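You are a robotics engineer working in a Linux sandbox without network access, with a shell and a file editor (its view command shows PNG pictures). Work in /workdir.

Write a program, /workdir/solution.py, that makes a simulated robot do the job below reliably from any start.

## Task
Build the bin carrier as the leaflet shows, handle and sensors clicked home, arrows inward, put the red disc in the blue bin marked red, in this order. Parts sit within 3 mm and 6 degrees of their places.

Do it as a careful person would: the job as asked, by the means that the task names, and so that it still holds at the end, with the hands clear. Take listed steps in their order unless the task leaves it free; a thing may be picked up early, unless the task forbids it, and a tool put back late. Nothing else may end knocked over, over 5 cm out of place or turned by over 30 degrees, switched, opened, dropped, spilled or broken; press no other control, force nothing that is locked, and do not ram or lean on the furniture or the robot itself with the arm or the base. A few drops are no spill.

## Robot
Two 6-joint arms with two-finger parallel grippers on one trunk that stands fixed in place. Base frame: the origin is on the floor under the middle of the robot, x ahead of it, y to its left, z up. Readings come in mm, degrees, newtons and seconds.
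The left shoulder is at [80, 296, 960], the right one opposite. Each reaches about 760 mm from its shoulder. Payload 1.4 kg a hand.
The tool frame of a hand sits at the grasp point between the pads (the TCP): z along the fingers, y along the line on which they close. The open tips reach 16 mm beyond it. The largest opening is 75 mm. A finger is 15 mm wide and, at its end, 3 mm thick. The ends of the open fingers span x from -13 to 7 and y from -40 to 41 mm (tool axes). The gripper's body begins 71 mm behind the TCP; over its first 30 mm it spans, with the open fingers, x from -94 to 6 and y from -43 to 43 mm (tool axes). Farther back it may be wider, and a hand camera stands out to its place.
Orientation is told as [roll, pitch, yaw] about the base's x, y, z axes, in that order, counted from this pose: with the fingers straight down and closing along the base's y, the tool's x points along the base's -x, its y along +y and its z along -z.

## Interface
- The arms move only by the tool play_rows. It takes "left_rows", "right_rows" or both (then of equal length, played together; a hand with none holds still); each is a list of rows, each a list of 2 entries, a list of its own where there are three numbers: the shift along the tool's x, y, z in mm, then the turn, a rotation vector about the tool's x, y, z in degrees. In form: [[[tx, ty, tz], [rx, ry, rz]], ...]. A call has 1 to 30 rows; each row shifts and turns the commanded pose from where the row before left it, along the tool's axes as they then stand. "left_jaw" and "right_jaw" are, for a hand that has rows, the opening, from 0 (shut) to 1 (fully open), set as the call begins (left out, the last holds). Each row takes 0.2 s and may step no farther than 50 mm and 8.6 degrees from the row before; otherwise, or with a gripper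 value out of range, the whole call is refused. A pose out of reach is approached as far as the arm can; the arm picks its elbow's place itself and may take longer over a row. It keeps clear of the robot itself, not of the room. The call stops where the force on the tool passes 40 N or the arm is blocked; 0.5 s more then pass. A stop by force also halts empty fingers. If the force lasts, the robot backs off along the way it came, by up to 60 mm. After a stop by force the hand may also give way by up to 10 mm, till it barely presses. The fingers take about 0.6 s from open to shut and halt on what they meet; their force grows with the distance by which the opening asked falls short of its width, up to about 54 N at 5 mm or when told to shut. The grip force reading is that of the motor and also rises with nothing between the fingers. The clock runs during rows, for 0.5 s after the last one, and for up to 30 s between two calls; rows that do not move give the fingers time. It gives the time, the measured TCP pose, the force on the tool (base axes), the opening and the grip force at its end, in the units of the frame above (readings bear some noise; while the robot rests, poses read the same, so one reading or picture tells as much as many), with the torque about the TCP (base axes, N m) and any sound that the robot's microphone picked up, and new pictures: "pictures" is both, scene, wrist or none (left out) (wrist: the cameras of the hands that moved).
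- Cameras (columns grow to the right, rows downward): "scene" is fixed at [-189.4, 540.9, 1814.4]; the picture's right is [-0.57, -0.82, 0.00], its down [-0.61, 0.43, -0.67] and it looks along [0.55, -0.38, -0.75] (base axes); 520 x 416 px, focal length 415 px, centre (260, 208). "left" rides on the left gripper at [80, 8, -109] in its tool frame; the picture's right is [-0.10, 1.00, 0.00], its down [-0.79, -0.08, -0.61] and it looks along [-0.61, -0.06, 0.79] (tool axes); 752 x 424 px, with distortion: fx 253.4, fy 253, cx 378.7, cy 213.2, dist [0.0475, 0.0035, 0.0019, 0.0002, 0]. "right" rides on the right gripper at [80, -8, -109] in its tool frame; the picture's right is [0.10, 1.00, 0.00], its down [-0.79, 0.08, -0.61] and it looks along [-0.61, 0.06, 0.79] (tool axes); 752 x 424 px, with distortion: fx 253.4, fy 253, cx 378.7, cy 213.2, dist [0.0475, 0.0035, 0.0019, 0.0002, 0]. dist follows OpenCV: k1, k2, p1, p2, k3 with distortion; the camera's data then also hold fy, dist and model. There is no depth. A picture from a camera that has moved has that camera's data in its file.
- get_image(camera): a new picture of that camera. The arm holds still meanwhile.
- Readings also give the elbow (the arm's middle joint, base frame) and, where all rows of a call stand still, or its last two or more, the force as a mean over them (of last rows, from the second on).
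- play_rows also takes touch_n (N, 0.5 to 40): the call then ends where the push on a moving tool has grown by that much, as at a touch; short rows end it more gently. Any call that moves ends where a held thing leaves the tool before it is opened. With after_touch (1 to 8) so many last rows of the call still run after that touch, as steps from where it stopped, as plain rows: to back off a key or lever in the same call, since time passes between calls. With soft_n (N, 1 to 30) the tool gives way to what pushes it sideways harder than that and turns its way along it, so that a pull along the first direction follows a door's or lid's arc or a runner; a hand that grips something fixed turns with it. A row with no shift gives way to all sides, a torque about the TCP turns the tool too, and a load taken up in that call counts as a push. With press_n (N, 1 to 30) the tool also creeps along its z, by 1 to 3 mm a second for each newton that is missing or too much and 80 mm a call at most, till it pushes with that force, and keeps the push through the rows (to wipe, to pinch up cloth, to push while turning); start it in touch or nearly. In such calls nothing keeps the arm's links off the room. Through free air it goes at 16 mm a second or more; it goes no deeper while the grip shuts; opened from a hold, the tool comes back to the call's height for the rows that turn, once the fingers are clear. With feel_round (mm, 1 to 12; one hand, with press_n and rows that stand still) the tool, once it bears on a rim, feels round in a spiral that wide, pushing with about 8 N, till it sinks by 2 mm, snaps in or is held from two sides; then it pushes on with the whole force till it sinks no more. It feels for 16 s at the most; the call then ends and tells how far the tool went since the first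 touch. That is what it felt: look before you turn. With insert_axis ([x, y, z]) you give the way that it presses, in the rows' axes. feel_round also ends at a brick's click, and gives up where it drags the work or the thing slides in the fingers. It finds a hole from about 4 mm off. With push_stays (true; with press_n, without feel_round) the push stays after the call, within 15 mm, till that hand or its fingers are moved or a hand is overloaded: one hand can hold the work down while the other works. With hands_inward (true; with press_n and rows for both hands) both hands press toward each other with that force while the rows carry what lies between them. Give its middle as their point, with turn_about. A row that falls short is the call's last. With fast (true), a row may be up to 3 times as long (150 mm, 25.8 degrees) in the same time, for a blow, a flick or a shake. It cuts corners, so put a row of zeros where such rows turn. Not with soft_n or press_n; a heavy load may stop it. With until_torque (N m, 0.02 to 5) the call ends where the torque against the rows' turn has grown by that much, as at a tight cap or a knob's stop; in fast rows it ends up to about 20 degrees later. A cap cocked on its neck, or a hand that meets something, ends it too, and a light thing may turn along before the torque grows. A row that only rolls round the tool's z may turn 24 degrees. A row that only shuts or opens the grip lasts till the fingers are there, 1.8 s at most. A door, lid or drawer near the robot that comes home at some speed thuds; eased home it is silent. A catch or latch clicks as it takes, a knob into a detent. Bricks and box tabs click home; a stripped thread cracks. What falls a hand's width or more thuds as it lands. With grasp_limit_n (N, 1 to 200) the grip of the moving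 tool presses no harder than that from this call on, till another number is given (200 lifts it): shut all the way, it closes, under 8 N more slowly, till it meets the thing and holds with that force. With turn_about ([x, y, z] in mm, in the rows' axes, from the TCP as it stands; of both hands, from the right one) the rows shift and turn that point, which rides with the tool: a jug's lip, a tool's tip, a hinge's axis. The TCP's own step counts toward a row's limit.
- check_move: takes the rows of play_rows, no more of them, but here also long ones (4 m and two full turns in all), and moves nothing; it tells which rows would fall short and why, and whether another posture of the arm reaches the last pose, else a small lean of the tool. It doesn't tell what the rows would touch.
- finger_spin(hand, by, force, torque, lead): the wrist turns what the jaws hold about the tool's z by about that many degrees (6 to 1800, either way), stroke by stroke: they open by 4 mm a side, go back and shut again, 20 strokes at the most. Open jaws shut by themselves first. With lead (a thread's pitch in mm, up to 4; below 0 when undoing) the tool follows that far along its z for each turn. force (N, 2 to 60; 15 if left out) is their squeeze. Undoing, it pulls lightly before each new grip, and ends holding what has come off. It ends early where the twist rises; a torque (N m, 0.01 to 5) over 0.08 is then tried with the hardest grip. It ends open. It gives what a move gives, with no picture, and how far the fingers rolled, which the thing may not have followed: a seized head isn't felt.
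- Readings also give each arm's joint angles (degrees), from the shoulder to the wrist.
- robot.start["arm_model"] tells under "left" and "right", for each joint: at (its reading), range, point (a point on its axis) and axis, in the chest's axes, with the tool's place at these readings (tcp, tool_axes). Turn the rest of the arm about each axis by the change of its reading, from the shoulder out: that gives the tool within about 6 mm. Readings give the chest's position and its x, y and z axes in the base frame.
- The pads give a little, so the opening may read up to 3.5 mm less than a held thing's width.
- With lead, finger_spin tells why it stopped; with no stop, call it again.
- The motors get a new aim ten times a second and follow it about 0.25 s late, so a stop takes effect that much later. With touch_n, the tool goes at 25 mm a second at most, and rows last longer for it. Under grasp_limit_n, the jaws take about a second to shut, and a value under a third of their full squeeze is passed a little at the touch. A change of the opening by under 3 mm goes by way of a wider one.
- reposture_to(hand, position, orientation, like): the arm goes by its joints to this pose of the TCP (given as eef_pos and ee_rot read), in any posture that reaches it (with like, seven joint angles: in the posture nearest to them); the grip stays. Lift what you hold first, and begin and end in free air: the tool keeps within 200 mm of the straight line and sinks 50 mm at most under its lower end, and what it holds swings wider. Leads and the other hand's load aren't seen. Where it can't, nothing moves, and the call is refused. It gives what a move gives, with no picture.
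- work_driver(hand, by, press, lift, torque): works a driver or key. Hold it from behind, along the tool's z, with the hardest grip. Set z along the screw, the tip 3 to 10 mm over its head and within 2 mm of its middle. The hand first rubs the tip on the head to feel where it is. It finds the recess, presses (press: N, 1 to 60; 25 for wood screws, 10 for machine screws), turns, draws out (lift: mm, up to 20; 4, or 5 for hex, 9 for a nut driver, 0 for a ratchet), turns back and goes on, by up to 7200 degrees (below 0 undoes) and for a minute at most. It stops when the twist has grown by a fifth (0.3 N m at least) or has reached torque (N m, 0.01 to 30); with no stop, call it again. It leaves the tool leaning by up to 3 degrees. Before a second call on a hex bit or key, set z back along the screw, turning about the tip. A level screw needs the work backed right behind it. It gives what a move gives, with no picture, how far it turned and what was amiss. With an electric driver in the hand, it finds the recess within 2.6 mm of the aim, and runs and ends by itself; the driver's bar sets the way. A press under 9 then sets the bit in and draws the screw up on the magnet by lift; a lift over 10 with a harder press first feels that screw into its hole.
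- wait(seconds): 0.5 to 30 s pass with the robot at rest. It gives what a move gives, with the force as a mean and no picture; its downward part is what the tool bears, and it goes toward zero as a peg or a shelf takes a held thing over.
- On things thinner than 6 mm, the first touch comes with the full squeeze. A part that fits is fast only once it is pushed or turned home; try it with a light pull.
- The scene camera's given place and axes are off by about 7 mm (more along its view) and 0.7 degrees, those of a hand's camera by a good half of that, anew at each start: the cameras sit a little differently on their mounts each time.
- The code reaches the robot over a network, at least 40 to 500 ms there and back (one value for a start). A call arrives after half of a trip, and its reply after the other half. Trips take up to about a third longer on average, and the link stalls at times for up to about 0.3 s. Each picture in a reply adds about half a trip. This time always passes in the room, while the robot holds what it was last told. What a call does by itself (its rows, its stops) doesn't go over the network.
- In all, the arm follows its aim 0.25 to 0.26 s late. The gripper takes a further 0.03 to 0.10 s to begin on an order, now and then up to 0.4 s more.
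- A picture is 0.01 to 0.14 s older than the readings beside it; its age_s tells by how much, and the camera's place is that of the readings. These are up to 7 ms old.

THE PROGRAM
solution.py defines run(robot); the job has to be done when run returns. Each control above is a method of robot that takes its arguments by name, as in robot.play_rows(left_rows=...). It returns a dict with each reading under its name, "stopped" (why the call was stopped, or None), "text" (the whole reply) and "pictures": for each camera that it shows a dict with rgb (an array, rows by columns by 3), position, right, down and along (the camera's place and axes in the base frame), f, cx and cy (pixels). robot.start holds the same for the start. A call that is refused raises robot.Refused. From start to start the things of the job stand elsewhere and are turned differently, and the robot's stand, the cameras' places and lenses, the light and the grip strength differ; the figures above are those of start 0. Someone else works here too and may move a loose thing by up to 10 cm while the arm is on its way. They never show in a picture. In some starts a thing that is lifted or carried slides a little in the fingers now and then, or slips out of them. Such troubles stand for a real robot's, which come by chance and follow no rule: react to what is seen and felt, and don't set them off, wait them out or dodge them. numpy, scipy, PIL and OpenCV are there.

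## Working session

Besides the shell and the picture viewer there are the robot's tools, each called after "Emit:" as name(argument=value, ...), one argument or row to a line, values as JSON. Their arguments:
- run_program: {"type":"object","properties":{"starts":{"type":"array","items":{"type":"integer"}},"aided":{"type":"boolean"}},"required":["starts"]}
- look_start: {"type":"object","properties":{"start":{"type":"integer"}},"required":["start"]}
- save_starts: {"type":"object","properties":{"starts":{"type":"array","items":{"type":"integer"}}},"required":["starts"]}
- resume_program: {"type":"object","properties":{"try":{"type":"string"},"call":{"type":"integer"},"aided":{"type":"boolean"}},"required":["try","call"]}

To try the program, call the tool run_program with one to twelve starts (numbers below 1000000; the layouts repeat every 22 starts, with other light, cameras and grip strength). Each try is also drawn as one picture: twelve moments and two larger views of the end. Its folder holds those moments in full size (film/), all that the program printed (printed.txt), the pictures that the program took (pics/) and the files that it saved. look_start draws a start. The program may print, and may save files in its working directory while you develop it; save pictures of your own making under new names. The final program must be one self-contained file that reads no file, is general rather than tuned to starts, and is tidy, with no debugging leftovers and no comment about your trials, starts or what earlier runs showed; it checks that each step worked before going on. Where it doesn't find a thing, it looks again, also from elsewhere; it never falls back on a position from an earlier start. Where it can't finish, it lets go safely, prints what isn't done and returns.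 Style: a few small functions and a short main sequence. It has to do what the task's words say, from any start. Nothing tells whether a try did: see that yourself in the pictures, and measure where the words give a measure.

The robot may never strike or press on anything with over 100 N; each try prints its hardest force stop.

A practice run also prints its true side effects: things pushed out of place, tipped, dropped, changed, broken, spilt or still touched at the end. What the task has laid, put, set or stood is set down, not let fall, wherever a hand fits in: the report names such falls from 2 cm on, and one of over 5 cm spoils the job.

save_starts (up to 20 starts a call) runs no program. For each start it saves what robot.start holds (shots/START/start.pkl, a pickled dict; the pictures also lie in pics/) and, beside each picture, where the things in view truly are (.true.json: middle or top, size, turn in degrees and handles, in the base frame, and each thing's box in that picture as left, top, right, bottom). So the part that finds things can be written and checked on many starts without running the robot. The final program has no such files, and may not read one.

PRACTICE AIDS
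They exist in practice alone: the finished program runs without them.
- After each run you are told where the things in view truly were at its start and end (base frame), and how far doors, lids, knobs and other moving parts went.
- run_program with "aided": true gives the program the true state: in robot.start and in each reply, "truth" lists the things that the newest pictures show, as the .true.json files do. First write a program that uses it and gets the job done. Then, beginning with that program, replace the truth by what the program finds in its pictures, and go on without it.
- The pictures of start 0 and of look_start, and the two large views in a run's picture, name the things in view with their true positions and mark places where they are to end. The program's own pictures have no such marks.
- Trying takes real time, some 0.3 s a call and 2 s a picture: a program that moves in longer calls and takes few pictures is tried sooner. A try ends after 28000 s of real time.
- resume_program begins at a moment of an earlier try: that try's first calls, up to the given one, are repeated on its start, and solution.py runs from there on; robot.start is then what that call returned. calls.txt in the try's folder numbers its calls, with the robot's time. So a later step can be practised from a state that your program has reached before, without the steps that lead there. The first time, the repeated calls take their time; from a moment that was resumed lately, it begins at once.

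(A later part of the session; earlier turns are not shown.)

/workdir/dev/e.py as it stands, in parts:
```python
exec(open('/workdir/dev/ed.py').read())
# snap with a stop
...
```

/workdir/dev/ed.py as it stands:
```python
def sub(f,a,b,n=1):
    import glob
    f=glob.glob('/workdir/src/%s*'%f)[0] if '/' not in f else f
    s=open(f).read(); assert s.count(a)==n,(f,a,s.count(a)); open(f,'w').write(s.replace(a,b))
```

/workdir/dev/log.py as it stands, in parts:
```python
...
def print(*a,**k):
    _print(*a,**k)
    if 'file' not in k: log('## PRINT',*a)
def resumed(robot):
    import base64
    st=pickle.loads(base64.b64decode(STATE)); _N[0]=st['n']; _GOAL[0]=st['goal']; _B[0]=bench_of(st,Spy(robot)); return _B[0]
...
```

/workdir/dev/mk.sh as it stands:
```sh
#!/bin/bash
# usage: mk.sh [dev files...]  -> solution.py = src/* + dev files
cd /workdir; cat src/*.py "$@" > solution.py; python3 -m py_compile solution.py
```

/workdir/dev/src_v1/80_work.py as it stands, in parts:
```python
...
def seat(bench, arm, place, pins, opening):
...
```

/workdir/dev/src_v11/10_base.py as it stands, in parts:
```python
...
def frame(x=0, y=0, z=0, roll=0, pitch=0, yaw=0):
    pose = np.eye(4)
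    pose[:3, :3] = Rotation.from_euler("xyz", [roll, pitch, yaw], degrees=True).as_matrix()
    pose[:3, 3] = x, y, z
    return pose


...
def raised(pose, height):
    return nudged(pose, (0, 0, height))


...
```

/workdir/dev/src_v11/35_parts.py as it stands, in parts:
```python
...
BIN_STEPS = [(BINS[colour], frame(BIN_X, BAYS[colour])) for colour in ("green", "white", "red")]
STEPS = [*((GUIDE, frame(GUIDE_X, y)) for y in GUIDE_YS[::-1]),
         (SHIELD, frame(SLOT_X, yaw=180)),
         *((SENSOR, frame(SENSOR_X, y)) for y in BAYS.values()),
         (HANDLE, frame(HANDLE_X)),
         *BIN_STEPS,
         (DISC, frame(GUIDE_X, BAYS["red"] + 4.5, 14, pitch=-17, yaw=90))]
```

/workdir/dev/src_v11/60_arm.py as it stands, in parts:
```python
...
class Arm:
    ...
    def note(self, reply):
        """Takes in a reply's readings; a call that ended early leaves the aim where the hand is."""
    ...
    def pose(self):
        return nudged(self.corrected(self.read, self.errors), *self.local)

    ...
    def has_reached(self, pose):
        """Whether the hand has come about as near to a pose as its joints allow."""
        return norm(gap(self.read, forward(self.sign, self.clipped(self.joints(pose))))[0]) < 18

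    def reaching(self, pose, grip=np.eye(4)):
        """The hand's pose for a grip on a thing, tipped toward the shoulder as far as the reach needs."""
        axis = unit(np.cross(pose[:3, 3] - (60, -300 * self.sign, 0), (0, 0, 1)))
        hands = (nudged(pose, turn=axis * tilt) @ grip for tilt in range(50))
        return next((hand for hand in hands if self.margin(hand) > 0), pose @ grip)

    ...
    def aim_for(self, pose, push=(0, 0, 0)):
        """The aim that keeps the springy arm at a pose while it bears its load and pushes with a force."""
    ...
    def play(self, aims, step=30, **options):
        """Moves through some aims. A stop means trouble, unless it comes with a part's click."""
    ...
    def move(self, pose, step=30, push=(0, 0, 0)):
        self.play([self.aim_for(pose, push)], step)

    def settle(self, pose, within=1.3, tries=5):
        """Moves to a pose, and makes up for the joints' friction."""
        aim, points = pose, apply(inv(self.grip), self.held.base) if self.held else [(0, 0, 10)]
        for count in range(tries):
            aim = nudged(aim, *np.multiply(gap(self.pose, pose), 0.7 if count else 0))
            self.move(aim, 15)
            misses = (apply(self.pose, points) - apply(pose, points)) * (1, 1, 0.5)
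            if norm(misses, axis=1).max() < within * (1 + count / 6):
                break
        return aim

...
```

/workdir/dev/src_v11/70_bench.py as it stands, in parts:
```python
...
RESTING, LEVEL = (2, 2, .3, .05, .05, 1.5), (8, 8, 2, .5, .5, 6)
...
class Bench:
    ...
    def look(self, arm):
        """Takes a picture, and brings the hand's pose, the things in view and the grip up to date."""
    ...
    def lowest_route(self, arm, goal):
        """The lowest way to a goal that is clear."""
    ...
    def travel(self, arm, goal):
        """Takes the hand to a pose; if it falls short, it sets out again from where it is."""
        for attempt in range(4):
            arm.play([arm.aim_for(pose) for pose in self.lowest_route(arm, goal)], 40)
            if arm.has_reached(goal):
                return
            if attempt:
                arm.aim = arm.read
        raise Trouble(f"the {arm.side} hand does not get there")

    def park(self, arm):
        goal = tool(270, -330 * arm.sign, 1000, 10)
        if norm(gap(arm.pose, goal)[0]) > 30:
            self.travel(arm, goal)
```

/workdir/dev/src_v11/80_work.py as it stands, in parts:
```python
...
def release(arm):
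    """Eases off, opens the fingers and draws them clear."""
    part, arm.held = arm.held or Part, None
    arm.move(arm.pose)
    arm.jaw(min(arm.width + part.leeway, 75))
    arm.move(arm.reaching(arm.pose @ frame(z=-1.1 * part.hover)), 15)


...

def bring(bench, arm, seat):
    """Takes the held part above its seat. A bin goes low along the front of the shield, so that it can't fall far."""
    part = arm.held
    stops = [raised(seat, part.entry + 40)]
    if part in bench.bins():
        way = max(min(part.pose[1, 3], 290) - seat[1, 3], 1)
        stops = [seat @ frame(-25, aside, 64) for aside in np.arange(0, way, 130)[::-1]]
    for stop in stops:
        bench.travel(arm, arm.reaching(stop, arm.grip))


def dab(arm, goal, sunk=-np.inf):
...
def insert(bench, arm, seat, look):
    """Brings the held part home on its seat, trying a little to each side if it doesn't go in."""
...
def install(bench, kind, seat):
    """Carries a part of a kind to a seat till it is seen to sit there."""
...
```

Emit:
resume_program(
  try="037_start3014",
  call=580,
)

```text
start 3014: the program ran to its end; ended at 911 s after 0 calls; force stops 0; side effects: bc bin white is still touched; picture: runs/039_start3014/film.png
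truly, at the start (base frame, mm): carrier plate middle [512.0, -5.0, 876.0], turned -90.0 degrees; bin guide middle [407.0, -293.0, 866.0], turned -88.0 degrees; bin guide middle [409.0, -345.0, 866.0], turned -88.0 degrees; bin guide middle [411.0, -397.0, 866.0], turned -88.0 degrees; bin guide middle [413.0, -449.0, 866.0], turned -88.0 degrees; splash shield middle [552.0, 432.0, 906.0], turned -90.0 degrees; carrier bin middle [434.0, 569.0, 895.0], turned -90.0 degrees; carrier bin middle [435.0, 432.0, 895.0], turned -90.0 degrees; carrier bin middle [435.0, 295.0, 895.0], turned -90.0 degrees; bin sensor middle [369.0, -508.0, 865.0], turned -88.0 degrees; bin sensor middle [415.0, -506.0, 865.0], turned -88.0 degrees; bin sensor middle [461.0, -505.0, 865.0], turned -88.0 degrees; pull handle middle [419.0, -626.0, 876.0], turned 2.0 degrees; red disc middle [417.0, -570.0, 890.0], turned 92.0 degrees; blue bin marked red top [442.0, 569.0, 859.0], turned -90.0 degrees; guide parts tray middle [413.0, -458.0, 869.0], turned -88.0 degrees
truly, at the end (base frame, mm): carrier plate middle [387.0, -6.0, 876.0], turned -90.0 degrees; bin guide middle [397.0, 180.0, 872.0], turned -90.0 degrees; bin guide middle [397.0, 56.0, 872.0], turned -90.0 degrees; bin guide middle [397.0, -68.0, 872.0], turned -90.0 degrees; bin guide middle [398.0, -192.0, 872.0], turned -90.0 degrees; splash shield middle [475.0, -7.0, 912.0], turned 90.0 degrees; carrier bin middle [434.0, 569.0, 895.0], turned -90.0 degrees; carrier bin middle [348.0, 25.0, 950.0], turned -99.0 degrees; carrier bin middle [396.0, -129.0, 901.0], turned -90.0 degrees; bin sensor middle [320.0, 118.0, 871.0], turned -88.0 degrees; bin sensor middle [320.0, -6.0, 871.0], turned -90.0 degrees; bin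 sensor middle [320.0, -130.0, 871.0], turned -91.0 degrees; pull handle middle [296.0, -6.0, 882.0], turned 90.0 degrees; red disc middle [417.0, -570.0, 890.0], turned 92.0 degrees; blue bin marked red top [442.0, 569.0, 859.0], turned -90.0 degrees; guide parts tray middle [413.0, -458.0, 869.0], turned -88.0 degrees
time_s: 910.8
left_eef_pos: [348.2, 65.3, 1005.4]
left_ee_rot: [-30.5, -16.9, 3.6]
left_ft_force: [-3.5, 1.5, -3.6]
left_ft_torque: [0.09, -0.02, -0.04]
left_gripper_width: 10.0
left_grip_force: 53.9
left_joint angles: [27.9, 2.5, 0.0, 102.2, 45.1, 72.5, 31.7]
left_elbow: [88.2, 285.1, 1224.0]
left joints allow a turn about the tool's z of: [160.0, -80.0]
```

Emit:
resume_program(
  try="037_start3014",
  call=583,
)

```text
start 3014: the program ran to its end; ended at 919 s after 0 calls; force stops 0; side effects: bc bin white is still touched; bc bin white does not stay where it was left; picture: runs/040_start3014/film.png
truly, at the start (base frame, mm): carrier plate middle [512.0, -5.0, 876.0], turned -90.0 degrees; bin guide middle [407.0, -293.0, 866.0], turned -88.0 degrees; bin guide middle [409.0, -345.0, 866.0], turned -88.0 degrees; bin guide middle [411.0, -397.0, 866.0], turned -88.0 degrees; bin guide middle [413.0, -449.0, 866.0], turned -88.0 degrees; splash shield middle [552.0, 432.0, 906.0], turned -90.0 degrees; carrier bin middle [434.0, 569.0, 895.0], turned -90.0 degrees; carrier bin middle [435.0, 432.0, 895.0], turned -90.0 degrees; carrier bin middle [435.0, 295.0, 895.0], turned -90.0 degrees; bin sensor middle [369.0, -508.0, 865.0], turned -88.0 degrees; bin sensor middle [415.0, -506.0, 865.0], turned -88.0 degrees; bin sensor middle [461.0, -505.0, 865.0], turned -88.0 degrees; pull handle middle [419.0, -626.0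, 876.0], turned 2.0 degrees; red disc middle [417.0, -570.0, 890.0], turned 92.0 degrees; blue bin marked red top [442.0, 569.0, 859.0], turned -90.0 degrees; guide parts tray middle [413.0, -458.0, 869.0], turned -88.0 degrees
truly, at the end (base frame, mm): carrier plate middle [387.0, -6.0, 876.0], turned -90.0 degrees; bin guide middle [397.0, 180.0, 872.0], turned -90.0 degrees; bin guide middle [397.0, 56.0, 872.0], turned -90.0 degrees; bin guide middle [397.0, -68.0, 872.0], turned -90.0 degrees; bin guide middle [398.0, -192.0, 872.0], turned -90.0 degrees; splash shield middle [475.0, -7.0, 912.0], turned 90.0 degrees; carrier bin middle [434.0, 569.0, 895.0], turned -90.0 degrees; carrier bin middle [459.0, 458.0, 914.0], turned -90.0 degrees; carrier bin middle [396.0, -129.0, 901.0], turned -90.0 degrees; bin sensor middle [320.0, 118.0, 871.0], turned -88.0 degrees; bin sensor middle [320.0, -6.0, 871.0], turned -90.0 degrees; bin sensor middle [320.0, -130.0, 871.0], turned -91.0 degrees; pull handle middle [296.0, -6.0, 882.0], turned 90.0 degrees; red disc middle [417.0, -570.0, 890.0], turned 92.0 degrees; blue bin marked red top [442.0, 569.0, 859.0], turned -90.0 degrees; bin kit tray middle [465.0, 432.0, 866.0], turned -90.0 degrees
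time_s: 918.9
left_eef_pos: [444.6, 485.4, 972.0]
left_ee_rot: [3.4, -26.2, -4.2]
left_ft_force: [0.8, 0.7, 7.4]
left_ft_torque: [-0.31, -0.15, 0.05]
left_gripper_width: 10.2
left_grip_force: 53.9
left_joint angles: [-27.0, 20.0, 0.0, 83.9, 51.8, 79.8, -28.1]
left_elbow: [158.2, 350.1, 1208.0]
left joints allow a turn about the tool's z of: [90.0, -150.0]
```

```bash
cd /workdir && dev/mk.sh && md5sum solution.py
```

```text
7854c08b3a9984dd6b1c635b3f7128d0  solution.py
```

```bash
cd /workdir && cat > solution.py <<'E'
def run(robot):
    print("\n".join(t for t in robot.start["text"].splitlines() if not t.startswith(("right", "chest"))))
E
```

```text
(no output)
```

Emit:
resume_program(
  try="037_start3014",
  call=576,
)

```text
start 3014: the program ran to its end; ended at 903 s after 0 calls; force stops 0; side effects: bc bin white is still touched; picture: runs/041_start3014/film.png
truly, at the start (base frame, mm): carrier plate middle [512.0, -5.0, 876.0], turned -90.0 degrees; bin guide middle [407.0, -293.0, 866.0], turned -88.0 degrees; bin guide middle [409.0, -345.0, 866.0], turned -88.0 degrees; bin guide middle [411.0, -397.0, 866.0], turned -88.0 degrees; bin guide middle [413.0, -449.0, 866.0], turned -88.0 degrees; splash shield middle [552.0, 432.0, 906.0], turned -90.0 degrees; carrier bin middle [434.0, 569.0, 895.0], turned -90.0 degrees; carrier bin middle [435.0, 432.0, 895.0], turned -90.0 degrees; carrier bin middle [435.0, 295.0, 895.0], turned -90.0 degrees; bin sensor middle [369.0, -508.0, 865.0], turned -88.0 degrees; bin sensor middle [415.0, -506.0, 865.0], turned -88.0 degrees; bin sensor middle [461.0, -505.0, 865.0], turned -88.0 degrees; pull handle middle [419.0, -626.0, 876.0], turned 2.0 degrees; red disc middle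 [417.0, -570.0, 890.0], turned 92.0 degrees; blue bin marked red top [442.0, 569.0, 859.0], turned -90.0 degrees; guide parts tray middle [413.0, -458.0, 869.0], turned -88.0 degrees
truly, at the end (base frame, mm): carrier plate middle [387.0, -6.0, 876.0], turned -90.0 degrees; bin guide middle [397.0, 180.0, 872.0], turned -90.0 degrees; bin guide middle [397.0, 56.0, 872.0], turned -90.0 degrees; bin guide middle [397.0, -68.0, 872.0], turned -90.0 degrees; bin guide middle [398.0, -192.0, 872.0], turned -90.0 degrees; splash shield middle [475.0, -7.0, 912.0], turned 90.0 degrees; carrier bin middle [434.0, 569.0, 895.0], turned -90.0 degrees; carrier bin middle [368.0, 264.0, 935.0], turned -91.0 degrees; carrier bin middle [396.0, -129.0, 901.0], turned -90.0 degrees; bin sensor middle [320.0, 118.0, 871.0], turned -88.0 degrees; bin sensor middle [320.0, -6.0, 871.0], turned -90.0 degrees; bin sensor middle [320.0, -130.0, 871.0], turned -91.0 degrees; pull handle middle [296.0, -6.0, 882.0], turned 90.0 degrees; red disc middle [417.0, -570.0, 890.0], turned 92.0 degrees; blue bin marked red top [442.0, 569.0, 859.0], turned -90.0 degrees; bin kit tray middle [465.0, 432.0, 866.0], turned -90.0 degrees
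time_s: 902.6
left_eef_pos: [359.8, 298.9, 976.9]
left_ee_rot: [-2.1, -21.3, -2.0]
left_ft_force: [1.5, 0.6, -1.1]
left_ft_torque: [-0.02, -0.01, -0.04]
left_gripper_width: 10.0
left_grip_force: 53.9
left_joint angles: [-1.2, -3.9, 0.0, 109.1, 53.6, 86.7, -3.0]
left_elbow: [62.2, 300.1, 1223.0]
left joints allow a turn about the tool's z of: [120.0, -130.0]
```

Emit:
resume_program(
  try="037_start3014",
  call=578,
)

```text
start 3014: the program ran to its end; ended at 907 s after 0 calls; force stops 0; side effects: bc bin white is still touched; picture: runs/042_start3014/film.png
truly, at the start (base frame, mm): carrier plate middle [512.0, -5.0, 876.0], turned -90.0 degrees; bin guide middle [407.0, -293.0, 866.0], turned -88.0 degrees; bin guide middle [409.0, -345.0, 866.0], turned -88.0 degrees; bin guide middle [411.0, -397.0, 866.0], turned -88.0 degrees; bin guide middle [413.0, -449.0, 866.0], turned -88.0 degrees; splash shield middle [552.0, 432.0, 906.0], turned -90.0 degrees; carrier bin middle [434.0, 569.0, 895.0], turned -90.0 degrees; carrier bin middle [435.0, 432.0, 895.0], turned -90.0 degrees; carrier bin middle [435.0, 295.0, 895.0], turned -90.0 degrees; bin sensor middle [369.0, -508.0, 865.0], turned -88.0 degrees; bin sensor middle [415.0, -506.0, 865.0], turned -88.0 degrees; bin sensor middle [461.0, -505.0, 865.0], turned -88.0 degrees; pull handle middle [419.0, -626.0, 876.0], turned 2.0 degrees; red disc middle [417.0, -570.0, 890.0], turned 92.0 degrees; blue bin marked red top [442.0, 569.0, 859.0], turned -90.0 degrees; guide parts tray middle [413.0, -458.0, 869.0], turned -88.0 degrees
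truly, at the end (base frame, mm): carrier plate middle [387.0, -6.0, 876.0], turned -90.0 degrees; bin guide middle [397.0, 180.0, 872.0], turned -89.0 degrees; bin guide middle [397.0, 56.0, 872.0], turned -90.0 degrees; bin guide middle [397.0, -68.0, 872.0], turned -90.0 degrees; bin guide middle [398.0, -192.0, 872.0], turned -90.0 degrees; splash shield middle [475.0, -7.0, 912.0], turned 90.0 degrees; carrier bin middle [434.0, 569.0, 895.0], turned -90.0 degrees; carrier bin middle [370.0, 211.0, 940.0], turned -88.0 degrees; carrier bin middle [396.0, -129.0, 901.0], turned -90.0 degrees; bin sensor middle [320.0, 118.0, 871.0], turned -88.0 degrees; bin sensor middle [320.0, -6.0, 871.0], turned -90.0 degrees; bin sensor middle [320.0, -130.0, 871.0], turned -91.0 degrees; pull handle middle [296.0, -6.0, 882.0], turned 90.0 degrees; red disc middle [417.0, -570.0, 890.0], turned 92.0 degrees; blue bin marked red top [442.0, 569.0, 859.0], turned -90.0 degrees; guide parts tray middle [413.0, -458.0, 869.0], turned -88.0 degrees
time_s: 907.0
left_eef_pos: [358.6, 227.0, 988.7]
left_ee_rot: [14.0, -22.0, -6.0]
left_ft_force: [1.0, 10.3, 4.9]
left_ft_torque: [0.71, -0.01, -0.14]
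left_gripper_width: 10.0
left_grip_force: 53.9
left_joint angles: [22.0, 0.4, 0.0, 103.0, 59.1, 109.5, 15.7]
left_elbow: [80.2, 292.1, 1224.0]
left joints allow a turn about the tool's z of: [150.0, -100.0]
```

Emit:
resume_program(
  try="037_start3014",
  call=579,
)

```text
start 3014: the program ran to its end; ended at 909 s after 0 calls; force stops 0; side effects: bc bin white is still touched; picture: runs/043_start3014/film.png
truly, at the start (base frame, mm): carrier plate middle [512.0, -5.0, 876.0], turned -90.0 degrees; bin guide middle [407.0, -293.0, 866.0], turned -88.0 degrees; bin guide middle [409.0, -345.0, 866.0], turned -88.0 degrees; bin guide middle [411.0, -397.0, 866.0], turned -88.0 degrees; bin guide middle [413.0, -449.0, 866.0], turned -88.0 degrees; splash shield middle [552.0, 432.0, 906.0], turned -90.0 degrees; carrier bin middle [434.0, 569.0, 895.0], turned -90.0 degrees; carrier bin middle [435.0, 432.0, 895.0], turned -90.0 degrees; carrier bin middle [435.0, 295.0, 895.0], turned -90.0 degrees; bin sensor middle [369.0, -508.0, 865.0], turned -88.0 degrees; bin sensor middle [415.0, -506.0, 865.0], turned -88.0 degrees; bin sensor middle [461.0, -505.0, 865.0], turned -88.0 degrees; pull handle middle [419.0, -626.0, 876.0], turned 2.0 degrees; red disc middle [417.0, -570.0, 890.0], turned 92.0 degrees; blue bin marked red top [442.0, 569.0, 859.0], turned -90.0 degrees; guide parts tray middle [413.0, -458.0, 869.0], turned -88.0 degrees
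truly, at the end (base frame, mm): carrier plate middle [387.0, -6.0, 876.0], turned -90.0 degrees; bin guide middle [397.0, 180.0, 872.0], turned -89.0 degrees; bin guide middle [397.0, 56.0, 872.0], turned -90.0 degrees; bin guide middle [397.0, -68.0, 872.0], turned -90.0 degrees; bin guide middle [398.0, -192.0, 872.0], turned -90.0 degrees; splash shield middle [475.0, -7.0, 912.0], turned 90.0 degrees; carrier bin middle [434.0, 569.0, 895.0], turned -90.0 degrees; carrier bin middle [370.0, 210.0, 941.0], turned -87.0 degrees; carrier bin middle [396.0, -129.0, 901.0], turned -90.0 degrees; bin sensor middle [320.0, 118.0, 871.0], turned -88.0 degrees; bin sensor middle [320.0, -6.0, 871.0], turned -90.0 degrees; bin sensor middle [320.0, -130.0, 871.0], turned -91.0 degrees; pull handle middle [296.0, -6.0, 882.0], turned 90.0 degrees; red disc middle [417.0, -570.0, 890.0], turned 92.0 degrees; blue bin marked red top [442.0, 569.0, 859.0], turned -90.0 degrees; guide parts tray middle [413.0, -458.0, 869.0], turned -88.0 degrees
time_s: 909.0
left_eef_pos: [358.1, 221.5, 989.5]
left_ee_rot: [12.2, -21.9, -5.0]
left_ft_force: [1.8, 15.0, 10.4]
left_ft_torque: [1.77, -0.04, -0.06]
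left_gripper_width: 10.5
left_grip_force: 53.9
left_joint angles: [22.1, 0.5, 0.0, 102.4, 59.5, 108.0, 16.7]
left_elbow: [81.2, 291.1, 1224.0]
left joints allow a turn about the tool's z of: [150.0, -90.0]
```

```bash
cd /workdir && dev/mk.sh && md5sum solution.py; grep -h 'out of reach' runs/0{2,3}*/log.txt | cut -c1-330 | head -8; grep -H 'out of reach' runs/0{2,3}*/log.txt | cut -c1-40 | head -20; grep -H '## LAG' runs/03*/log.txt | awk '{print $NF, $0}' | sort -rn | head -8
```

```text
7854c08b3a9984dd6b1c635b3f7128d0  solution.py
526 ## TEXT 29 time_s: 823.3 | left_eef_pos: [277.2, 331.0, 1002.2] | left_ee_rot: [1.4, -10.1, -1.3] | left_ft_force: [0.3, -1.0, 0.3] | left_ft_torque: [0.03, -0.05, 0.03] | left_gripper_width: 21.1 | left_grip_force: 0.0 | left_joint angles: [-6.6, -11.1, 0.0, 108.7, 72.2, 90.0, -7.7] | left_elbow: [29.0, 296.2, 1219.1] | rig
526 !! None ["right hand out of reach, approached as far as the arm can: row 25 (row 25: the arm can't take that pose from this posture; short by 10.0 mm and 1.0 degrees)"]
runs/027_start82/log.txt:526 ## TEXT 29 
runs/028_start82/log.txt:526 !! None ["r
16.2 runs/032_start94/log.txt:466 ## LAG r  16.2
11.9 runs/031_start73/log.txt:316 ## LAG r  11.9
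9.4 runs/032_start94/log.txt:476 ## LAG r  9.4
9.0 runs/031_start73/log.txt:565 ## LAG r  9.0
8.6 runs/032_start91/log.txt:411 ## LAG l  8.6
8.6 runs/031_start74/log.txt:521 ## LAG r  8.6
8.3 runs/031_start85/log.txt:430 ## LAG l  8.3
7.6 runs/031_start81/log.txt:342 ## LAG r  7.6
```

```bash
cd /workdir && python3 - <<'E'
exec(open('/workdir/dev/ed.py').read())
sub('70','''        """Takes the hand to a pose; if it falls short, it sets out again from where it is."""
        for attempt in range(4):
            arm.play([arm.aim_for(pose) for pose in self.lowest_route(arm, goal)], 40)
            if arm.has_reached(goal):
                return
            if attempt:
                arm.aim = arm.read
''','''        """Takes the hand to a pose; if it is held up, it backs off, looks and sets out again."""
        for _ in range(3):
            arm.play([arm.aim_for(pose) for pose in self.lowest_route(arm, goal)], 40)
            if arm.has_reached(goal):
                return
            arm.back_off()
            self.look(arm)
''')
sub('60','''    def settle(self, pose''','''    def back_off(self):
        """Lifts a hand that is held up clear; if it is far from its aim even then, the aim has been lost."""
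        above = self.reaching(raised(self.pose, 30))
        self.move(above)
        if not self.has_reached(above):
            self.aim = self.read

    def settle(self, pose''')
sub('80','def bring(bench, arm, seat):','def bring(bench, arm, seat, look):')
sub('80','''        bench.travel(arm, arm.reaching(stop, arm.grip))
''','''        bench.travel(arm, arm.reaching(stop, arm.grip))
        look(arm)
''')
sub('80','''    bring(bench, arm, seat)
    look(arm)
''','''    bring(bench, arm, seat, look)
''')
E
dev/mk.sh dev/log.py; cat dev/state.sh; cat dev/drop2.py | head -40; cat dev/S.sh dev/L.sh
```

```text
#!/bin/bash
# state.sh run call -> dev/state.py
python3 -c "
import pickle,base64
d=pickle.load(open('/workdir/runs/$1/v%03d.pkl'%$2,'rb'))
open('/workdir/dev/state.py','w').write('STATE=%r\n'%base64.b64encode(pickle.dumps(d['after'])).decode())"

import random
_rng=random.Random(SEED); _DROPS=collections.Counter()
_play=Arm.play
def _dropplay(self,aims,step=30,**o):
    if self.held and step==40 and 'bring' in _stack() and _DROPS[self.held.name]<DROP.get(self.held.name[-3:],0) and len(aims)>4 and _rng.random()<CHANCE:
        _DROPS[self.held.name]+=1
        k=_rng.randrange(1,len(aims)-2)
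        _play(self,aims[:k],step)
        log('## PRINT DROP',inv(_B[0].plate.pose)@self.held.pose)
        with contextlib.suppress(Trouble): _play(self,aims[k:k+3],step,**{self.side+'_jaw':(self.width+6)/75})
        with contextlib.suppress(Trouble): self.jaw(0)
        if not self.is_empty(): log('## PRINT still held',self.width); return
        raise Trouble('test drop')
    return _play(self,aims,step,**o)
Arm.play=_dropplay
def print(*a,**k):
    if 'file' in k: _print(*a,**k)
    else: log('## PRINT',*a)
def run(robot):
    bench=resumed(robot)
    kind=STEPS[FIRST-1][0]
    if not kind.loose: bench.mount(bench.all(kind)[0])
    try:
        for kind, seat in STEPS[FIRST:LAST]: install(bench, kind, bench.plate.pose @ seat)
    except Trouble as t: print(t)
    for arm in bench.arms: bench.park(arm)
#!/bin/bash
# summary of a run batch
for d in /workdir/runs/$(printf %03d $1)_start${2:-*}; do echo "== $(basename $d)"; python3 - $d <<'PY'
import sys,re
out=[];last=0
for l in open(sys.argv[1]+'/log.txt'):
    if 'head pan' in l: continue
    n=int(l.split()[0]) if l[0].isdigit() else last
    l=l.replace('-0.0','0').replace('.0 ',' ').strip()
    if '## HOME' in l:
        m=re.search(r'HOME (\w+) (\w+).*?(\[.*?\]).*> (\S+)',l); out.append('%s%s+%d%s%s'%('' if m[1]=='True' else 'NOT ',m[2][:3],n-last,m[3],m[4][1:4])); last=n
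    elif '## CAL' in l: out.append(' '.join(l.split()[2:5]))
    elif '## PRINT' in l or '## CLIP' in l or ('## REFOUND' in l and 'disc' not in l) or ('!!' in l and "['heard: snap']" not in l): out.append('\n   '+l[:130]+'\n  ')
print('  ',' '.join(out).replace('\n   \n','\n')[:1500])
PY
done
#!/bin/bash
# L.sh run.start from to
r=${1%.*}; s=${1#*.}
awk -v a=$2 -v b=$3 '$1>=a && $1<=b' /workdir/runs/$(printf %03d $r)_start$s/log.txt | sed 's/  */ /g; s/install_shield\.//; s/install\.//; s/-0\.0/0/g; s/\.0 / /g' | cut -c1-${4:-190}
```

Emit:
run_program(
  starts=[3014],
  aided=true,
)

```text
start 3014: the program ran to its end; ended at 868 s after 532 calls; force stops 0; side effects: none; picture: runs/044_start3014/film.png
truly, at the start (base frame, mm): carrier plate middle [512.0, -5.0, 876.0], turned -90.0 degrees; bin guide middle [407.0, -293.0, 866.0], turned -88.0 degrees; bin guide middle [409.0, -345.0, 866.0], turned -88.0 degrees; bin guide middle [411.0, -397.0, 866.0], turned -88.0 degrees; bin guide middle [413.0, -449.0, 866.0], turned -88.0 degrees; splash shield middle [552.0, 432.0, 906.0], turned -90.0 degrees; carrier bin middle [434.0, 569.0, 895.0], turned -90.0 degrees; carrier bin middle [435.0, 432.0, 895.0], turned -90.0 degrees; carrier bin middle [435.0, 295.0, 895.0], turned -90.0 degrees; bin sensor middle [369.0, -508.0, 865.0], turned -88.0 degrees; bin sensor middle [415.0, -506.0, 865.0], turned -88.0 degrees; bin sensor middle [461.0, -505.0, 865.0], turned -88.0 degrees; pull handle middle [419.0, -626.0, 876.0], turned 2.0 degrees; red disc middle [417.0, -570.0, 890.0], turned 92.0 degrees; blue bin marked red top [442.0, 569.0, 859.0], turned -90.0 degrees; guide parts tray middle [413.0, -458.0, 869.0], turned -88.0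 degrees
truly, at the end (base frame, mm): carrier plate middle [389.0, -6.0, 876.0], turned -90.0 degrees; bin guide middle [399.0, 180.0, 872.0], turned -90.0 degrees; bin guide middle [399.0, 56.0, 872.0], turned -90.0 degrees; bin guide middle [398.0, -68.0, 872.0], turned -90.0 degrees; bin guide middle [398.0, -192.0, 872.0], turned -90.0 degrees; splash shield middle [477.0, -7.0, 912.0], turned 90.0 degrees; carrier bin middle [400.0, 117.0, 901.0], turned -90.0 degrees; carrier bin middle [399.0, -8.0, 901.0], turned -90.0 degrees; carrier bin middle [399.0, -132.0, 901.0], turned -90.0 degrees; bin sensor middle [321.0, -6.0, 871.0], turned -90.0 degrees; bin sensor middle [322.0, 118.0, 871.0], turned -88.0 degrees; bin sensor middle [321.0, -130.0, 871.0], turned -91.0 degrees; pull handle middle [298.0, -6.0, 882.0], turned 90.0 degrees; red disc middle [399.0, 120.0, 867.0], turned -154.0 degrees; blue bin marked red top [408.0, 117.0, 865.0], turned -90.0 degrees; guide parts tray middle [413.0, -458.0, 869.0], turned -88.0 degrees
Trying the guide again: stopped in row 7 (right hand): the held thing left the tool; the commanded pose is now the measured one
Trying the guide again: the sensor has been moved
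```

```bash
cd /workdir && dev/mk.sh; dev/S.sh 44 | cut -c1-700; grep -n '## CAL' runs/044_start3014/log.txt; n=$(grep '## PLAN' runs/044_start3014/log.txt | grep 'white bin' | head -1 | cut -d' ' -f1); dev/L.sh 44.3014 $n $((n+36)) 230
```

```text
== 044_start3014
   CAL 7.4 54 
   77 !! stopped in row 7 (right hand): the held thing left the tool; the commanded pose is now the measured one ['stopped in row 7 (
   77 ## PRINT Trying the guide again: stopped in row 7 (right hand): the held thing left the tool; the commanded pose is now the mea
   82 ## REFOUND guide <408.5 -299.4 852.1 -12.3 -1.8 -1.1> 0.98/129
   gui+131[-0.1 0.2 0].96 gui+28[-0.6 0 -0.1].96 gui+25[-0.5 -0.3 -0.1].96 
   189 ## REFOUND sensor <428 -506.5 852.9 0 -1 3.0> 0.99/99
   189 ## PRINT Trying the guide again: the sensor has been moved
   191 ## REFOUND guide <421 -449 858.6 -0.2 1.6 2.3> 0.94/172
   gui+33[-0.4 -0.4 0.0].96 shi+63[0 -0.5 0.2].77 sen+27[0.2 0 -0.1].93 sen+25[0 0.2 -0.1].99 sen+26[-0.3 -0.1 -0.1].92 han+27[0.3 0.1 -0.3].94 gre+40[0.5 -1.8 0.2].77 whi+35[0.8 -1.3 0.3].78 red+36[1.2 -0.7 0.1].80 dis+28[-3.6 -2.3 -5.0].99 gre+3[0.5 -1.5 0.3].79 whi+2[0.7 -1.5 0.5].79 red+2[1.1 -0.9 0.4].80
15:20 ## CAL 7.4 54 [523.2 -5.3 -0.0 0.3 -0.1 -0.2 -4.8 1.5 2.2 -9.4 1.6 2.0 -0.1 0.2 -0.1 0.2 1.1 3.0 9.4 -1.6 2.9]
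425 look l local [-7.1 0.5 -3.1 0.4 0 -1.0] pl:0.92/679 po:0.23/12 G:0.77/202 sh:0.56/100
425 ## HOME True green bin [0.5 -1.8 0.2] <10.3 -125.8 0.2 0 0 0.2> 0.77/202
425 ## PLAN t=680 cpu=77 3 left white bin [<-10 47 52 0 -20 0.0> 7] <448.5 429.5 856.3 0 0 -1.2> <405.2 -7.2 862 0 0 -0.8>
426 pick.approach.jaw l <345.1 -129.5 973.7 -9.9 -16.3 2.3> w 26.8 F [-0.6 1.4 -1.8]
427 pick.approach.travel l <437.8 478 962.6 0.2 -19.3 -0.9> w 26.8 F [5 2.2 2.3]
428 look l local [6 -2.8 -1.6 -0.6 0.1 -1.2] pl:0.64/33 R:0.93/196 W:0.88/214
429 pinch.settle.move l <437.2 475.8 952.6 -0.3 -19.4 -0.5> w 26.8 F [2.6 0.4 0.8]
430 pinch.settle.move l <437 476.5 908.6 0 -19.9 -0.6> w 26.8 F [0.4 -0.8 1.4]
431 pick.pinch.jaw l <437.3 475.4 909.9 -0.3 -20.1 -0.6> w 8 F [-0.3 -0.8 3.4]
432 look l local [5.7 -2.6 -1.7 -0.7 -0.2 -1.1] R:0.77/215 W:0.77/190
433 carry.pick.move l <435.8 474.2 929.1 -1 -20 -0.1> w 7.5 F [-0.3 -0.5 -1.9] off [40.5 434.7 13.9 -0.5 0.5 -0.5]
434 look l local [4.6 -2 -1.8 -0.9 -0.2 -1.2] pl:0.63/20 R:0.86/222 W:0.74/189 off [39.8 437.4 12.5 1.7 0.3 0] grip <-11.3 45.9 53.1 -2.8 -20.4 1.3>
435 insert.bring.travel l <374.9 300.9 976.7 -2.8 -20.6 0.4> w 7.5 F [0.5 0.3 -0.2] off [-19.6 262 61.7 0 -0.2 -0.1]
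436 look l local [1.4 3.1 0.7 -0.4 0.1 -1.1] pl:0.90/251 R:0.56/109 G:0.00/9 W:0.73/186 sh:0.00/53 off [-23.1 267.6 63.8 0.5 0.1 0] grip <-11.3 45.8 53.1 -2.9 -20.4 1.3>
437 insert.bring.travel l <373.4 170.2 977.1 -3.1 -20.4 0.7> w 7.5 F [-1.2 1.1 -2.0] off [-21.1 131.2 62.2 -0.2 0 0.1]
438 look l local [-2.3 1.3 -0.4 -0.3 -0.5 -0.8] pl:0.84/401 R:0.48/15 G:0.59/43 W:0.75/178 sh:0.87/46 off [-23.8 129.6 60.8 0.1 -0.7 0.5] grip <-11.3 46 53.2 -3.1 -20.3 1.3>
439 insert.bring.travel l <370.9 40.4 979 -3.4 -20.4 0.8> w 7.5 F [-0.8 1.8 -2.5] off [-23.4 1.2 64.1 -0.3 -0.1 0.2]
440 look l local [-3.4 0.8 -0.9 0.1 0 -0.8] pl:0.91/688 G:0.59/62 W:0.80/178 sh:0.43/35 off [-25.3 1.6 63.5 0.6 0.5 0.3] grip <-11.1 45.9 52.7 -3.5 -20.4 1.3>
441 insert.settle.move l <396 37.9 943.1 -3.7 -20.4 1.1> w 7.5 F [0.5 -0.4 1.0] off [1.6 -1.1 28.6 -0.2 0 0.5]
442 look l local [-5 -1.1 -1 0 -0.3 -1.0] pl:0.89/498 G:0.68/60 W:0.79/169 sh:0.47/58 off [0.1 -3.2 28.2 -0.1 -0.2 0.3] grip <-11.2 46 52.5 -3.7 -20.3 1.4>
443 insert.engage.dab l <394.5 39.4 927.1 -3.5 -19.9 0.9> w 7.5 F [-0.4 -0.1 -0.1] off [-0.3 0.7 12.3 0.2 0.5 0.4]
444 insert.engage.move l <393.3 39.9 920.5 -3.2 -19.4 0.7> w 7.5 F [1.8 -2.1 0.6] off [-2.1 1.4 5.4 0.5 1 0.3]
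445 lower.settle.move l <395.5 38.4 918.6 -3.8 -19.9 1.0> w 7.5 F [4.3 -4.3 0.3] off [0.7 -0.6 4.1 -0.1 0.4 0.4]
446 lower.settle.move l <394.9 39 920 -3.8 -20 1.0> w 7.5 F [0.6 -0.2 -1.1] off [0.2 0 5.5 -0.1 0.3 0.4]
447 lower.settle.move l <394.2 39.4 921.2 -3.4 -20.3 0.4> w 7.5 F [0.3 0 -2.0] off [-0.7 0.7 6.4 0.3 0.1 -0.1]
448 look l local [-3.9 -0.4 -1.6 0 0 -0.9] pl:0.90/537 G:0.65/68 W:0.77/134 sh:0.52/48 off [1 0.8 5 0.1 0 -0.1] grip <-11.6 46.4 53.5 -3.5 -20 1.5>
449 insert.lower.dab l <396.9 38.9 914.3 -4.1 -20.3 1.1> w 7.5 F [0.8 -1.4 4.4] off [3.1 -1 -0.7 -0.6 -0.3 0.2]
450 insert.lower.dab l <395.6 38.2 914.4 -4 -20.2 1.0> w 7.5 F [1.4 -0.2 3.3] off [1.6 -1.6 -0.7 -0.5 -0.2 0.2]
451 insert.lower.dab l <395.6 38.2 914.7 -3.9 -20.1 0.9> w 7.5 F [-0.4 -0.5 2.3] off [1.5 -1.5 -0.5 -0.4 -0.1 0.1]
452 insert.lower.dab l <396.6 38.6 914.6 -3.8 -20.3 1.0> w 7.5 F [0.7 0.1 2.4] off [2.8 -1 -0.6 -0.3 -0.3 0.2]
453 insert.lower.dab l <396.2 39.7 914.2 -3.8 -20.2 1.1> w 7.5 F [-5 3.1 0.3] off [2.4 0.1 -1.1 -0.3 -0.2 0.3]
454 insert.lower.dab l <395.4 37.8 914.7 -3.7 -20.1 0.8> w 7.5 F [0.9 -1.1 2.3] off [1.3 -1.8 -0.7 -0.2 -0.1 0.1]
455 insert.lower.dab l <394.5 38 914.7 -3.7 -20.2 0.7> w 7.5 F [-0.5 0.5 2.5] off [0.4 -1.6 -0.6 -0.2 -0.2 0]
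456 carry.release.move l <395.2 37.9 914.9 -3.7 -20.3 0.9> w 7.5 F [-1.3 1.4 -0.3]
457 carry.release.jaw l <395 37.8 914.8 -3.7 -20.3 0.9> w 26.5 F [-0.9 0.4 0.4]
458 carry.release.move l <373.6 42 967 -3.4 -19.6 1.1> w 26.5 F [0.6 0.3 -1.2]
459 is_home.travel l <348 -6.4 976.3 0.3 -10.2 0.1> w 26.5 F [1.3 -0.9 1.8]
460 look l local [-3.4 1 -1.3 0.2 -0.1 -0.8] pl:0.88/826 G:0.70/153 W:0.78/175 sh:0.48/71
460 ## HOME True white bin [0.8 -1.3 0.3] <10.6 -1.3 0.3 0 0 0.5> 0.78/175
460 ## PLAN t=737 cpu=80 3 left red bin [<-10 47 52 0 -20 0.0> 7] <450.3 569.6 856 0 0 -1.2> <407 116.8 861.9 0 0 -0.8>
461 pick.approach.jaw l <348.5 -4.8 976.7 0.5 -10.2 0.3> w 26.5 F [0 -0.3 -0.3]
```

```bash
cd /workdir && dev/state.sh 044_start3014 436 && cat > dev/snag.py <<'E'

def run(robot):
    bench=resumed(robot)
    for arm in bench.arms: arm.note(robot.start); arm.aim=arm.read
    arm=bench.left; seat=bench.plate.pose@BIN_STEPS[1][1]; part=arm.held
    arm.aim=arm.aim_for(arm.pose)
    try:
        if BLIND: bench.travel(arm, arm.reaching(seat@frame(-25,130,64), arm.grip))
        insert(bench, arm, seat, bench.look); release(arm); part.pose, part.doubt = seat, RESTING
        for kind,s in STEPS[-3:-2]: install(bench, kind, bench.plate.pose @ s)
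    except Trouble as t: print(t)
    for arm in bench.arms: bench.park(arm)
E
echo 'BLIND=0' > /tmp/opt.py; dev/mk.sh dev/log.py dev/state.py /tmp/opt.py dev/snag.py
```

```text
(no output)
```

Emit:
resume_program(
  try="037_start3014",
  call=576,
)

```text
start 3014: the program ran to its end; ended at 948 s after 22 calls; force stops 0; side effects: none; picture: runs/045_start3014/film.png
truly, at the start (base frame, mm): carrier plate middle [512.0, -5.0, 876.0], turned -90.0 degrees; bin guide middle [407.0, -293.0, 866.0], turned -88.0 degrees; bin guide middle [409.0, -345.0, 866.0], turned -88.0 degrees; bin guide middle [411.0, -397.0, 866.0], turned -88.0 degrees; bin guide middle [413.0, -449.0, 866.0], turned -88.0 degrees; splash shield middle [552.0, 432.0, 906.0], turned -90.0 degrees; carrier bin middle [434.0, 569.0, 895.0], turned -90.0 degrees; carrier bin middle [435.0, 432.0, 895.0], turned -90.0 degrees; carrier bin middle [435.0, 295.0, 895.0], turned -90.0 degrees; bin sensor middle [369.0, -508.0, 865.0], turned -88.0 degrees; bin sensor middle [415.0, -506.0, 865.0], turned -88.0 degrees; bin sensor middle [461.0, -505.0, 865.0], turned -88.0 degrees; pull handle middle [419.0, -626.0, 876.0], turned 2.0 degrees; red disc middle [417.0, -570.0, 890.0], turned 92.0 degrees; blue bin marked red top [442.0, 569.0, 859.0], turned -90.0 degrees; guide parts tray middle [413.0, -458.0, 869.0], turned -88.0 degrees
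truly, at the end (base frame, mm): carrier plate middle [387.0, -6.0, 876.0], turned -90.0 degrees; bin guide middle [397.0, 180.0, 872.0], turned -90.0 degrees; bin guide middle [397.0, 56.0, 872.0], turned -89.0 degrees; bin guide middle [398.0, -68.0, 872.0], turned -90.0 degrees; bin guide middle [398.0, -192.0, 872.0], turned -90.0 degrees; splash shield middle [475.0, -7.0, 912.0], turned 90.0 degrees; carrier bin middle [434.0, 569.0, 895.0], turned -90.0 degrees; carrier bin middle [397.0, -6.0, 901.0], turned -90.0 degrees; carrier bin middle [396.0, -129.0, 901.0], turned -90.0 degrees; bin sensor middle [320.0, 118.0, 871.0], turned -88.0 degrees; bin sensor middle [320.0, -6.0, 871.0], turned -90.0 degrees; bin sensor middle [320.0, -130.0, 871.0], turned -91.0 degrees; pull handle middle [296.0, -6.0, 882.0], turned 90.0 degrees; red disc middle [417.0, -570.0, 890.0], turned 92.0 degrees; blue bin marked red top [442.0, 569.0, 859.0], turned -90.0 degrees; guide parts tray middle [413.0, -458.0, 869.0], turned -88.0 degrees
```

```bash
cd /workdir && echo 'BLIND=1' > /tmp/opt.py; dev/mk.sh dev/log.py dev/state.py /tmp/opt.py dev/snag.py
```

```text
(no output)
```

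Emit:
resume_program(
  try="037_start3014",
  call=576,
)

```text
start 3014: the program ran to its end; ended at 953 s after 25 calls; force stops 0; side effects: none; picture: runs/046_start3014/film.png
truly, at the start (base frame, mm): carrier plate middle [512.0, -5.0, 876.0], turned -90.0 degrees; bin guide middle [407.0, -293.0, 866.0], turned -88.0 degrees; bin guide middle [409.0, -345.0, 866.0], turned -88.0 degrees; bin guide middle [411.0, -397.0, 866.0], turned -88.0 degrees; bin guide middle [413.0, -449.0, 866.0], turned -88.0 degrees; splash shield middle [552.0, 432.0, 906.0], turned -90.0 degrees; carrier bin middle [434.0, 569.0, 895.0], turned -90.0 degrees; carrier bin middle [435.0, 432.0, 895.0], turned -90.0 degrees; carrier bin middle [435.0, 295.0, 895.0], turned -90.0 degrees; bin sensor middle [369.0, -508.0, 865.0], turned -88.0 degrees; bin sensor middle [415.0, -506.0, 865.0], turned -88.0 degrees; bin sensor middle [461.0, -505.0, 865.0], turned -88.0 degrees; pull handle middle [419.0, -626.0, 876.0], turned 2.0 degrees; red disc middle [417.0, -570.0, 890.0], turned 92.0 degrees; blue bin marked red top [442.0, 569.0, 859.0], turned -90.0 degrees; guide parts tray middle [413.0, -458.0, 869.0], turned -88.0 degrees
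truly, at the end (base frame, mm): carrier plate middle [387.0, -6.0, 876.0], turned -90.0 degrees; bin guide middle [397.0, 180.0, 872.0], turned -90.0 degrees; bin guide middle [397.0, 56.0, 872.0], turned -90.0 degrees; bin guide middle [398.0, -68.0, 872.0], turned -90.0 degrees; bin guide middle [398.0, -192.0, 872.0], turned -90.0 degrees; splash shield middle [475.0, -7.0, 912.0], turned 90.0 degrees; carrier bin middle [434.0, 569.0, 895.0], turned -90.0 degrees; carrier bin middle [398.0, -6.0, 901.0], turned -90.0 degrees; carrier bin middle [396.0, -129.0, 901.0], turned -90.0 degrees; bin sensor middle [320.0, 118.0, 871.0], turned -88.0 degrees; bin sensor middle [320.0, -6.0, 871.0], turned -90.0 degrees; bin sensor middle [320.0, -130.0, 871.0], turned -91.0 degrees; pull handle middle [296.0, -6.0, 882.0], turned 90.0 degrees; red disc middle [417.0, -570.0, 890.0], turned 92.0 degrees; blue bin marked red top [442.0, 569.0, 859.0], turned -90.0 degrees; guide parts tray middle [413.0, -458.0, 869.0], turned -88.0 degrees
```

```bash
cd /workdir && dev/mk.sh; dev/L.sh 45.3014 436 520 200 | head -36; echo; dev/L.sh 46.3014 436 520 200 | head -14; dev/S.sh 45; dev/S.sh 46
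```

```text
436 r <271.8 -328.1 1005.3 -1 -9.6 0.1> w 26.8 F [1.5 0.3 0.8]
436 l <370.2 301.5 979.6 -2.6 -20.8 0.3> w 10 F [1.5 0.6 -1.1] off [-24.1 262.9 64.3 0.3 -0.4 -0.1]
437 insert.bring.travel l <372.1 299.6 979.1 -2.7 -20.4 0.6> w 10 F [-1.9 0.7 -2.0] off [-22.4 261 63.8 0.2 0 0.2]
438 look l local [3.4 3.2 0.7 -0.4 0.1 -1.4] pl:0.87/256 R:0.56/101 G:0.00/12 W:0.76/205 sh:0.00/49 off [-25.3 282.6 36.8 16.8 3.9 -0.6] grip <-12 46.2 69.3 -21 -23.1 8.7>
439 insert.bring.travel l <371.9 171.5 997.1 -20.8 -22.8 8.0> w 10 F [0.4 0.2 1.6] off [-22.1 132.7 65.6 0.2 0.3 0.3]
440 look l local [-0.8 2.6 -0.7 -0.1 -0.6 -1.1] pl:0.88/288 G:0.58/51 W:0.75/192 sh:0.88/49 off [-25.7 132.2 64.5 0.2 -0.3 0.5] grip <-11.9 45.9 69.1 -20.7 -23.2 8.7>
441 insert.bring.travel l <366.1 41.3 994.6 -20.5 -22.5 7.7> w 10 F [-1.6 1.1 -1.1] off [-28.8 2.5 63.2 0.1 0.6 -0.1]
442 look l local [-2.6 1.6 -0.9 0.2 0 -1.0] pl:0.89/523 G:0.54/47 W:0.80/199 sh:0.74/63 off [-31.3 2 63 0.6 1.2 0] grip <-11.7 46 68.9 -20.8 -23.1 8.7>
443 insert.settle.move l <393.5 38 961.9 -20.7 -23.1 8.3> w 10 F [0.6 -1.2 0.8] off [-0.4 -0.7 30.9 0.1 0.1 0.4]
444 look l local [-3.9 0 -0.4 0 0 -1.4] pl:0.89/393 G:0.52/39 W:0.80/187 sh:0.75/72 off [-2.2 -2.9 31.9 -0.1 0.1 0] grip <-11.8 46.1 68.7 -20.8 -23.2 8.8>
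445 insert.engage.dab l <391.5 39.9 945 -20.5 -22.8 8.0> w 10 F [1.7 -1.5 1.3] off [-3 1.2 13.9 0.3 0.4 0.2]
446 insert.engage.move l <390.5 40.8 940.6 -20 -22.2 7.8> w 10 F [0.7 -1.1 1.5] off [-4.8 2.5 9.2 0.6 1.1 0.1]
447 lower.settle.move l <393 38.7 938.8 -20.8 -22.8 8.1> w 10 F [-2.9 2.3 -1.1] off [-1.5 -0.3 8 0 0.4 0.1]
448 lower.settle.move l <393.4 38.5 938.5 -21.1 -23 8.1> w 10 F [1.7 -0.7 -0.2] off [-0.8 -0.8 8 -0.2 0.1 0.0]
449 look l local [-3.3 -0.5 -1.4 0.2 -0.1 -1.3] pl:0.93/458 G:0.58/75 W:0.69/140 sh:0.64/72 off [1 -2.2 5.9 -0.3 -0.6 -0.1] grip <-12.2 46.8 69.9 -20.4 -22.6 8.8>
450 insert.lower.dab l <393.8 39.2 931.1 -20.9 -22.7 8.3> w 10 F [0.6 -1.2 2.2] off [0.3 -1.2 -0.4 -0.4 -0.2 0.1]
451 insert.lower.dab l <393.8 38.2 931.5 -20.5 -22.7 8.1> w 10 F [1.7 -0.8 1.3] off [0.1 -1.8 -0.3 -0.1 -0.1 0.0]
452 insert.lower.dab l <394.3 39.6 931.5 -20.6 -22.6 8.3> w 10 F [2.1 -1.3 2.0] off [0.6 -0.5 -0.3 -0.2 0 0.2]
453 release.move l <394.2 39.7 931.7 -20.5 -22.6 8.2> w 10 F [-0.1 -0.2 -1.4]
454 release.jaw l <393.9 39.3 931.6 -20.5 -22.6 8.2> w 29 F [0.4 -0.8 -0.2]
455 release.move l <366.4 58 983 -19.9 -22 7.9> w 29 F [0.6 -0.8 -0.2]
456 is_home.travel l <344.4 -5.1 977.5 0.1 -9.6 -0.3> w 29 F [-0.5 1.6 -0.6]
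457 look l local [-2.2 1.1 -1.2 0.1 0 -1.0] pl:0.89/826 G:0.72/144 W:0.76/179 sh:0.60/79
457 ## HOME True white bin [0.3 0.1 0.3] <10.1 0.1 0.3 0 0 0.3> 0.76/179
458 park.travel l <268.2 331.5 1003 0.4 -9.1 0.1> w 29 F [0.9 -0.4 0.1]

436 r <271.8 -328.1 1005.3 -1 -9.6 0.1> w 26.8 F [1.5 0.3 0.8]
436 l <370.2 301.5 979.6 -2.6 -20.8 0.3> w 10 F [1.5 0.6 -1.1] off [-24.1 262.9 64.3 0.3 -0.4 -0.1]
437 travel l <371.4 229.3 993.5 12.8 -22.6 -2.6> w 10 F [-1.8 11 5.9] off [-18.8 205.8 69.1 14.6 -2.5 2.7]
438 travel.back_off.move l <368.7 228.2 1021.1 12.8 -22 -2.5> w 10 F [-3.2 0 -3.9] off [-22.1 204.9 96.5 14.6 -1.9 2.7]
439 look l local [1.1 0.2 0.9 -0.4 0.1 -1.7] pl:0.88/254 R:0.63/127 G:0.28/23 W:0.70/203 sh:0.00/34 off [-27.9 229.6 75.9 31.8 2.3 2.2] grip <-11.8 46.4 69 -21.8 -22.9 9.1>
440 travel l <370.8 170.3 983.1 -2.3 -20.4 0.2> w 10 F [0.7 0.1 -0.1] off [-28.8 154.2 40.7 17.9 3.8 -0.8]
441 insert.bring.travel l <370 168.6 995.7 -21.5 -22.7 8.4> w 10 F [1.9 -0.1 -0.3] off [-24.3 129.6 64.5 0.3 0.3 0.3]
442 look l local [-1.4 1.5 -0.2 -0.1 -0.3 -1.3] pl:0.87/290 G:0.58/54 W:0.75/192 sh:0.84/47 off [-25.8 131.2 63.7 -0.2 -0.1 0.6] grip <-11.9 45.9 69.2 -20.9 -23.2 8.9>
443 insert.bring.travel l <367.1 39.6 995.1 -21.1 -22.8 8.0> w 10 F [-0.3 0.4 -1.6] off [-27.5 0.5 64 -0.1 0.4 -0.1]
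444 look l local [-2.4 1.1 -1 0.5 0.1 -0.9] pl:0.87/498 G:0.16/41 W:0.78/197 sh:0.50/37 off [-28.8 0.6 62.9 0.4 0.7 0.2] grip <-11.8 46 69.2 -20.9 -23.1 8.9>
445 insert.settle.move l <394.8 38.5 963 -20.9 -23.1 8.6> w 10 F [-0.1 -0.7 0.3] off [1 -0.4 31.8 0 0 0.5]
446 look l local [-3.8 -0.8 -1.1 0.4 0 -1.2] pl:0.91/395 G:0.55/37 W:0.79/185 sh:0.49/52 off [-0.6 -2.5 32 0.1 -0.1 0.2] grip <-11.8 46.1 68.9 -21.1 -23.1 9.0>
447 insert.engage.dab l <390.8 38.4 946.8 -20.6 -22.7 8.0> w 10 F [1.1 -0.7 1.4] off [-3.8 -0.2 15.6 0.4 0.5 0.1]
448 insert.engage.move l <390.2 40.1 941.4 -20.1 -22 7.9> w 10 F [-0.1 -1 0.7] off [-5.2 2 9.7 0.8 1.2 0.2]
== 045_start3014
   whi+457[0.3 0.1 0.3].76
== 046_start3014
   whi+460[0.9 -0.4 0.3].78
```

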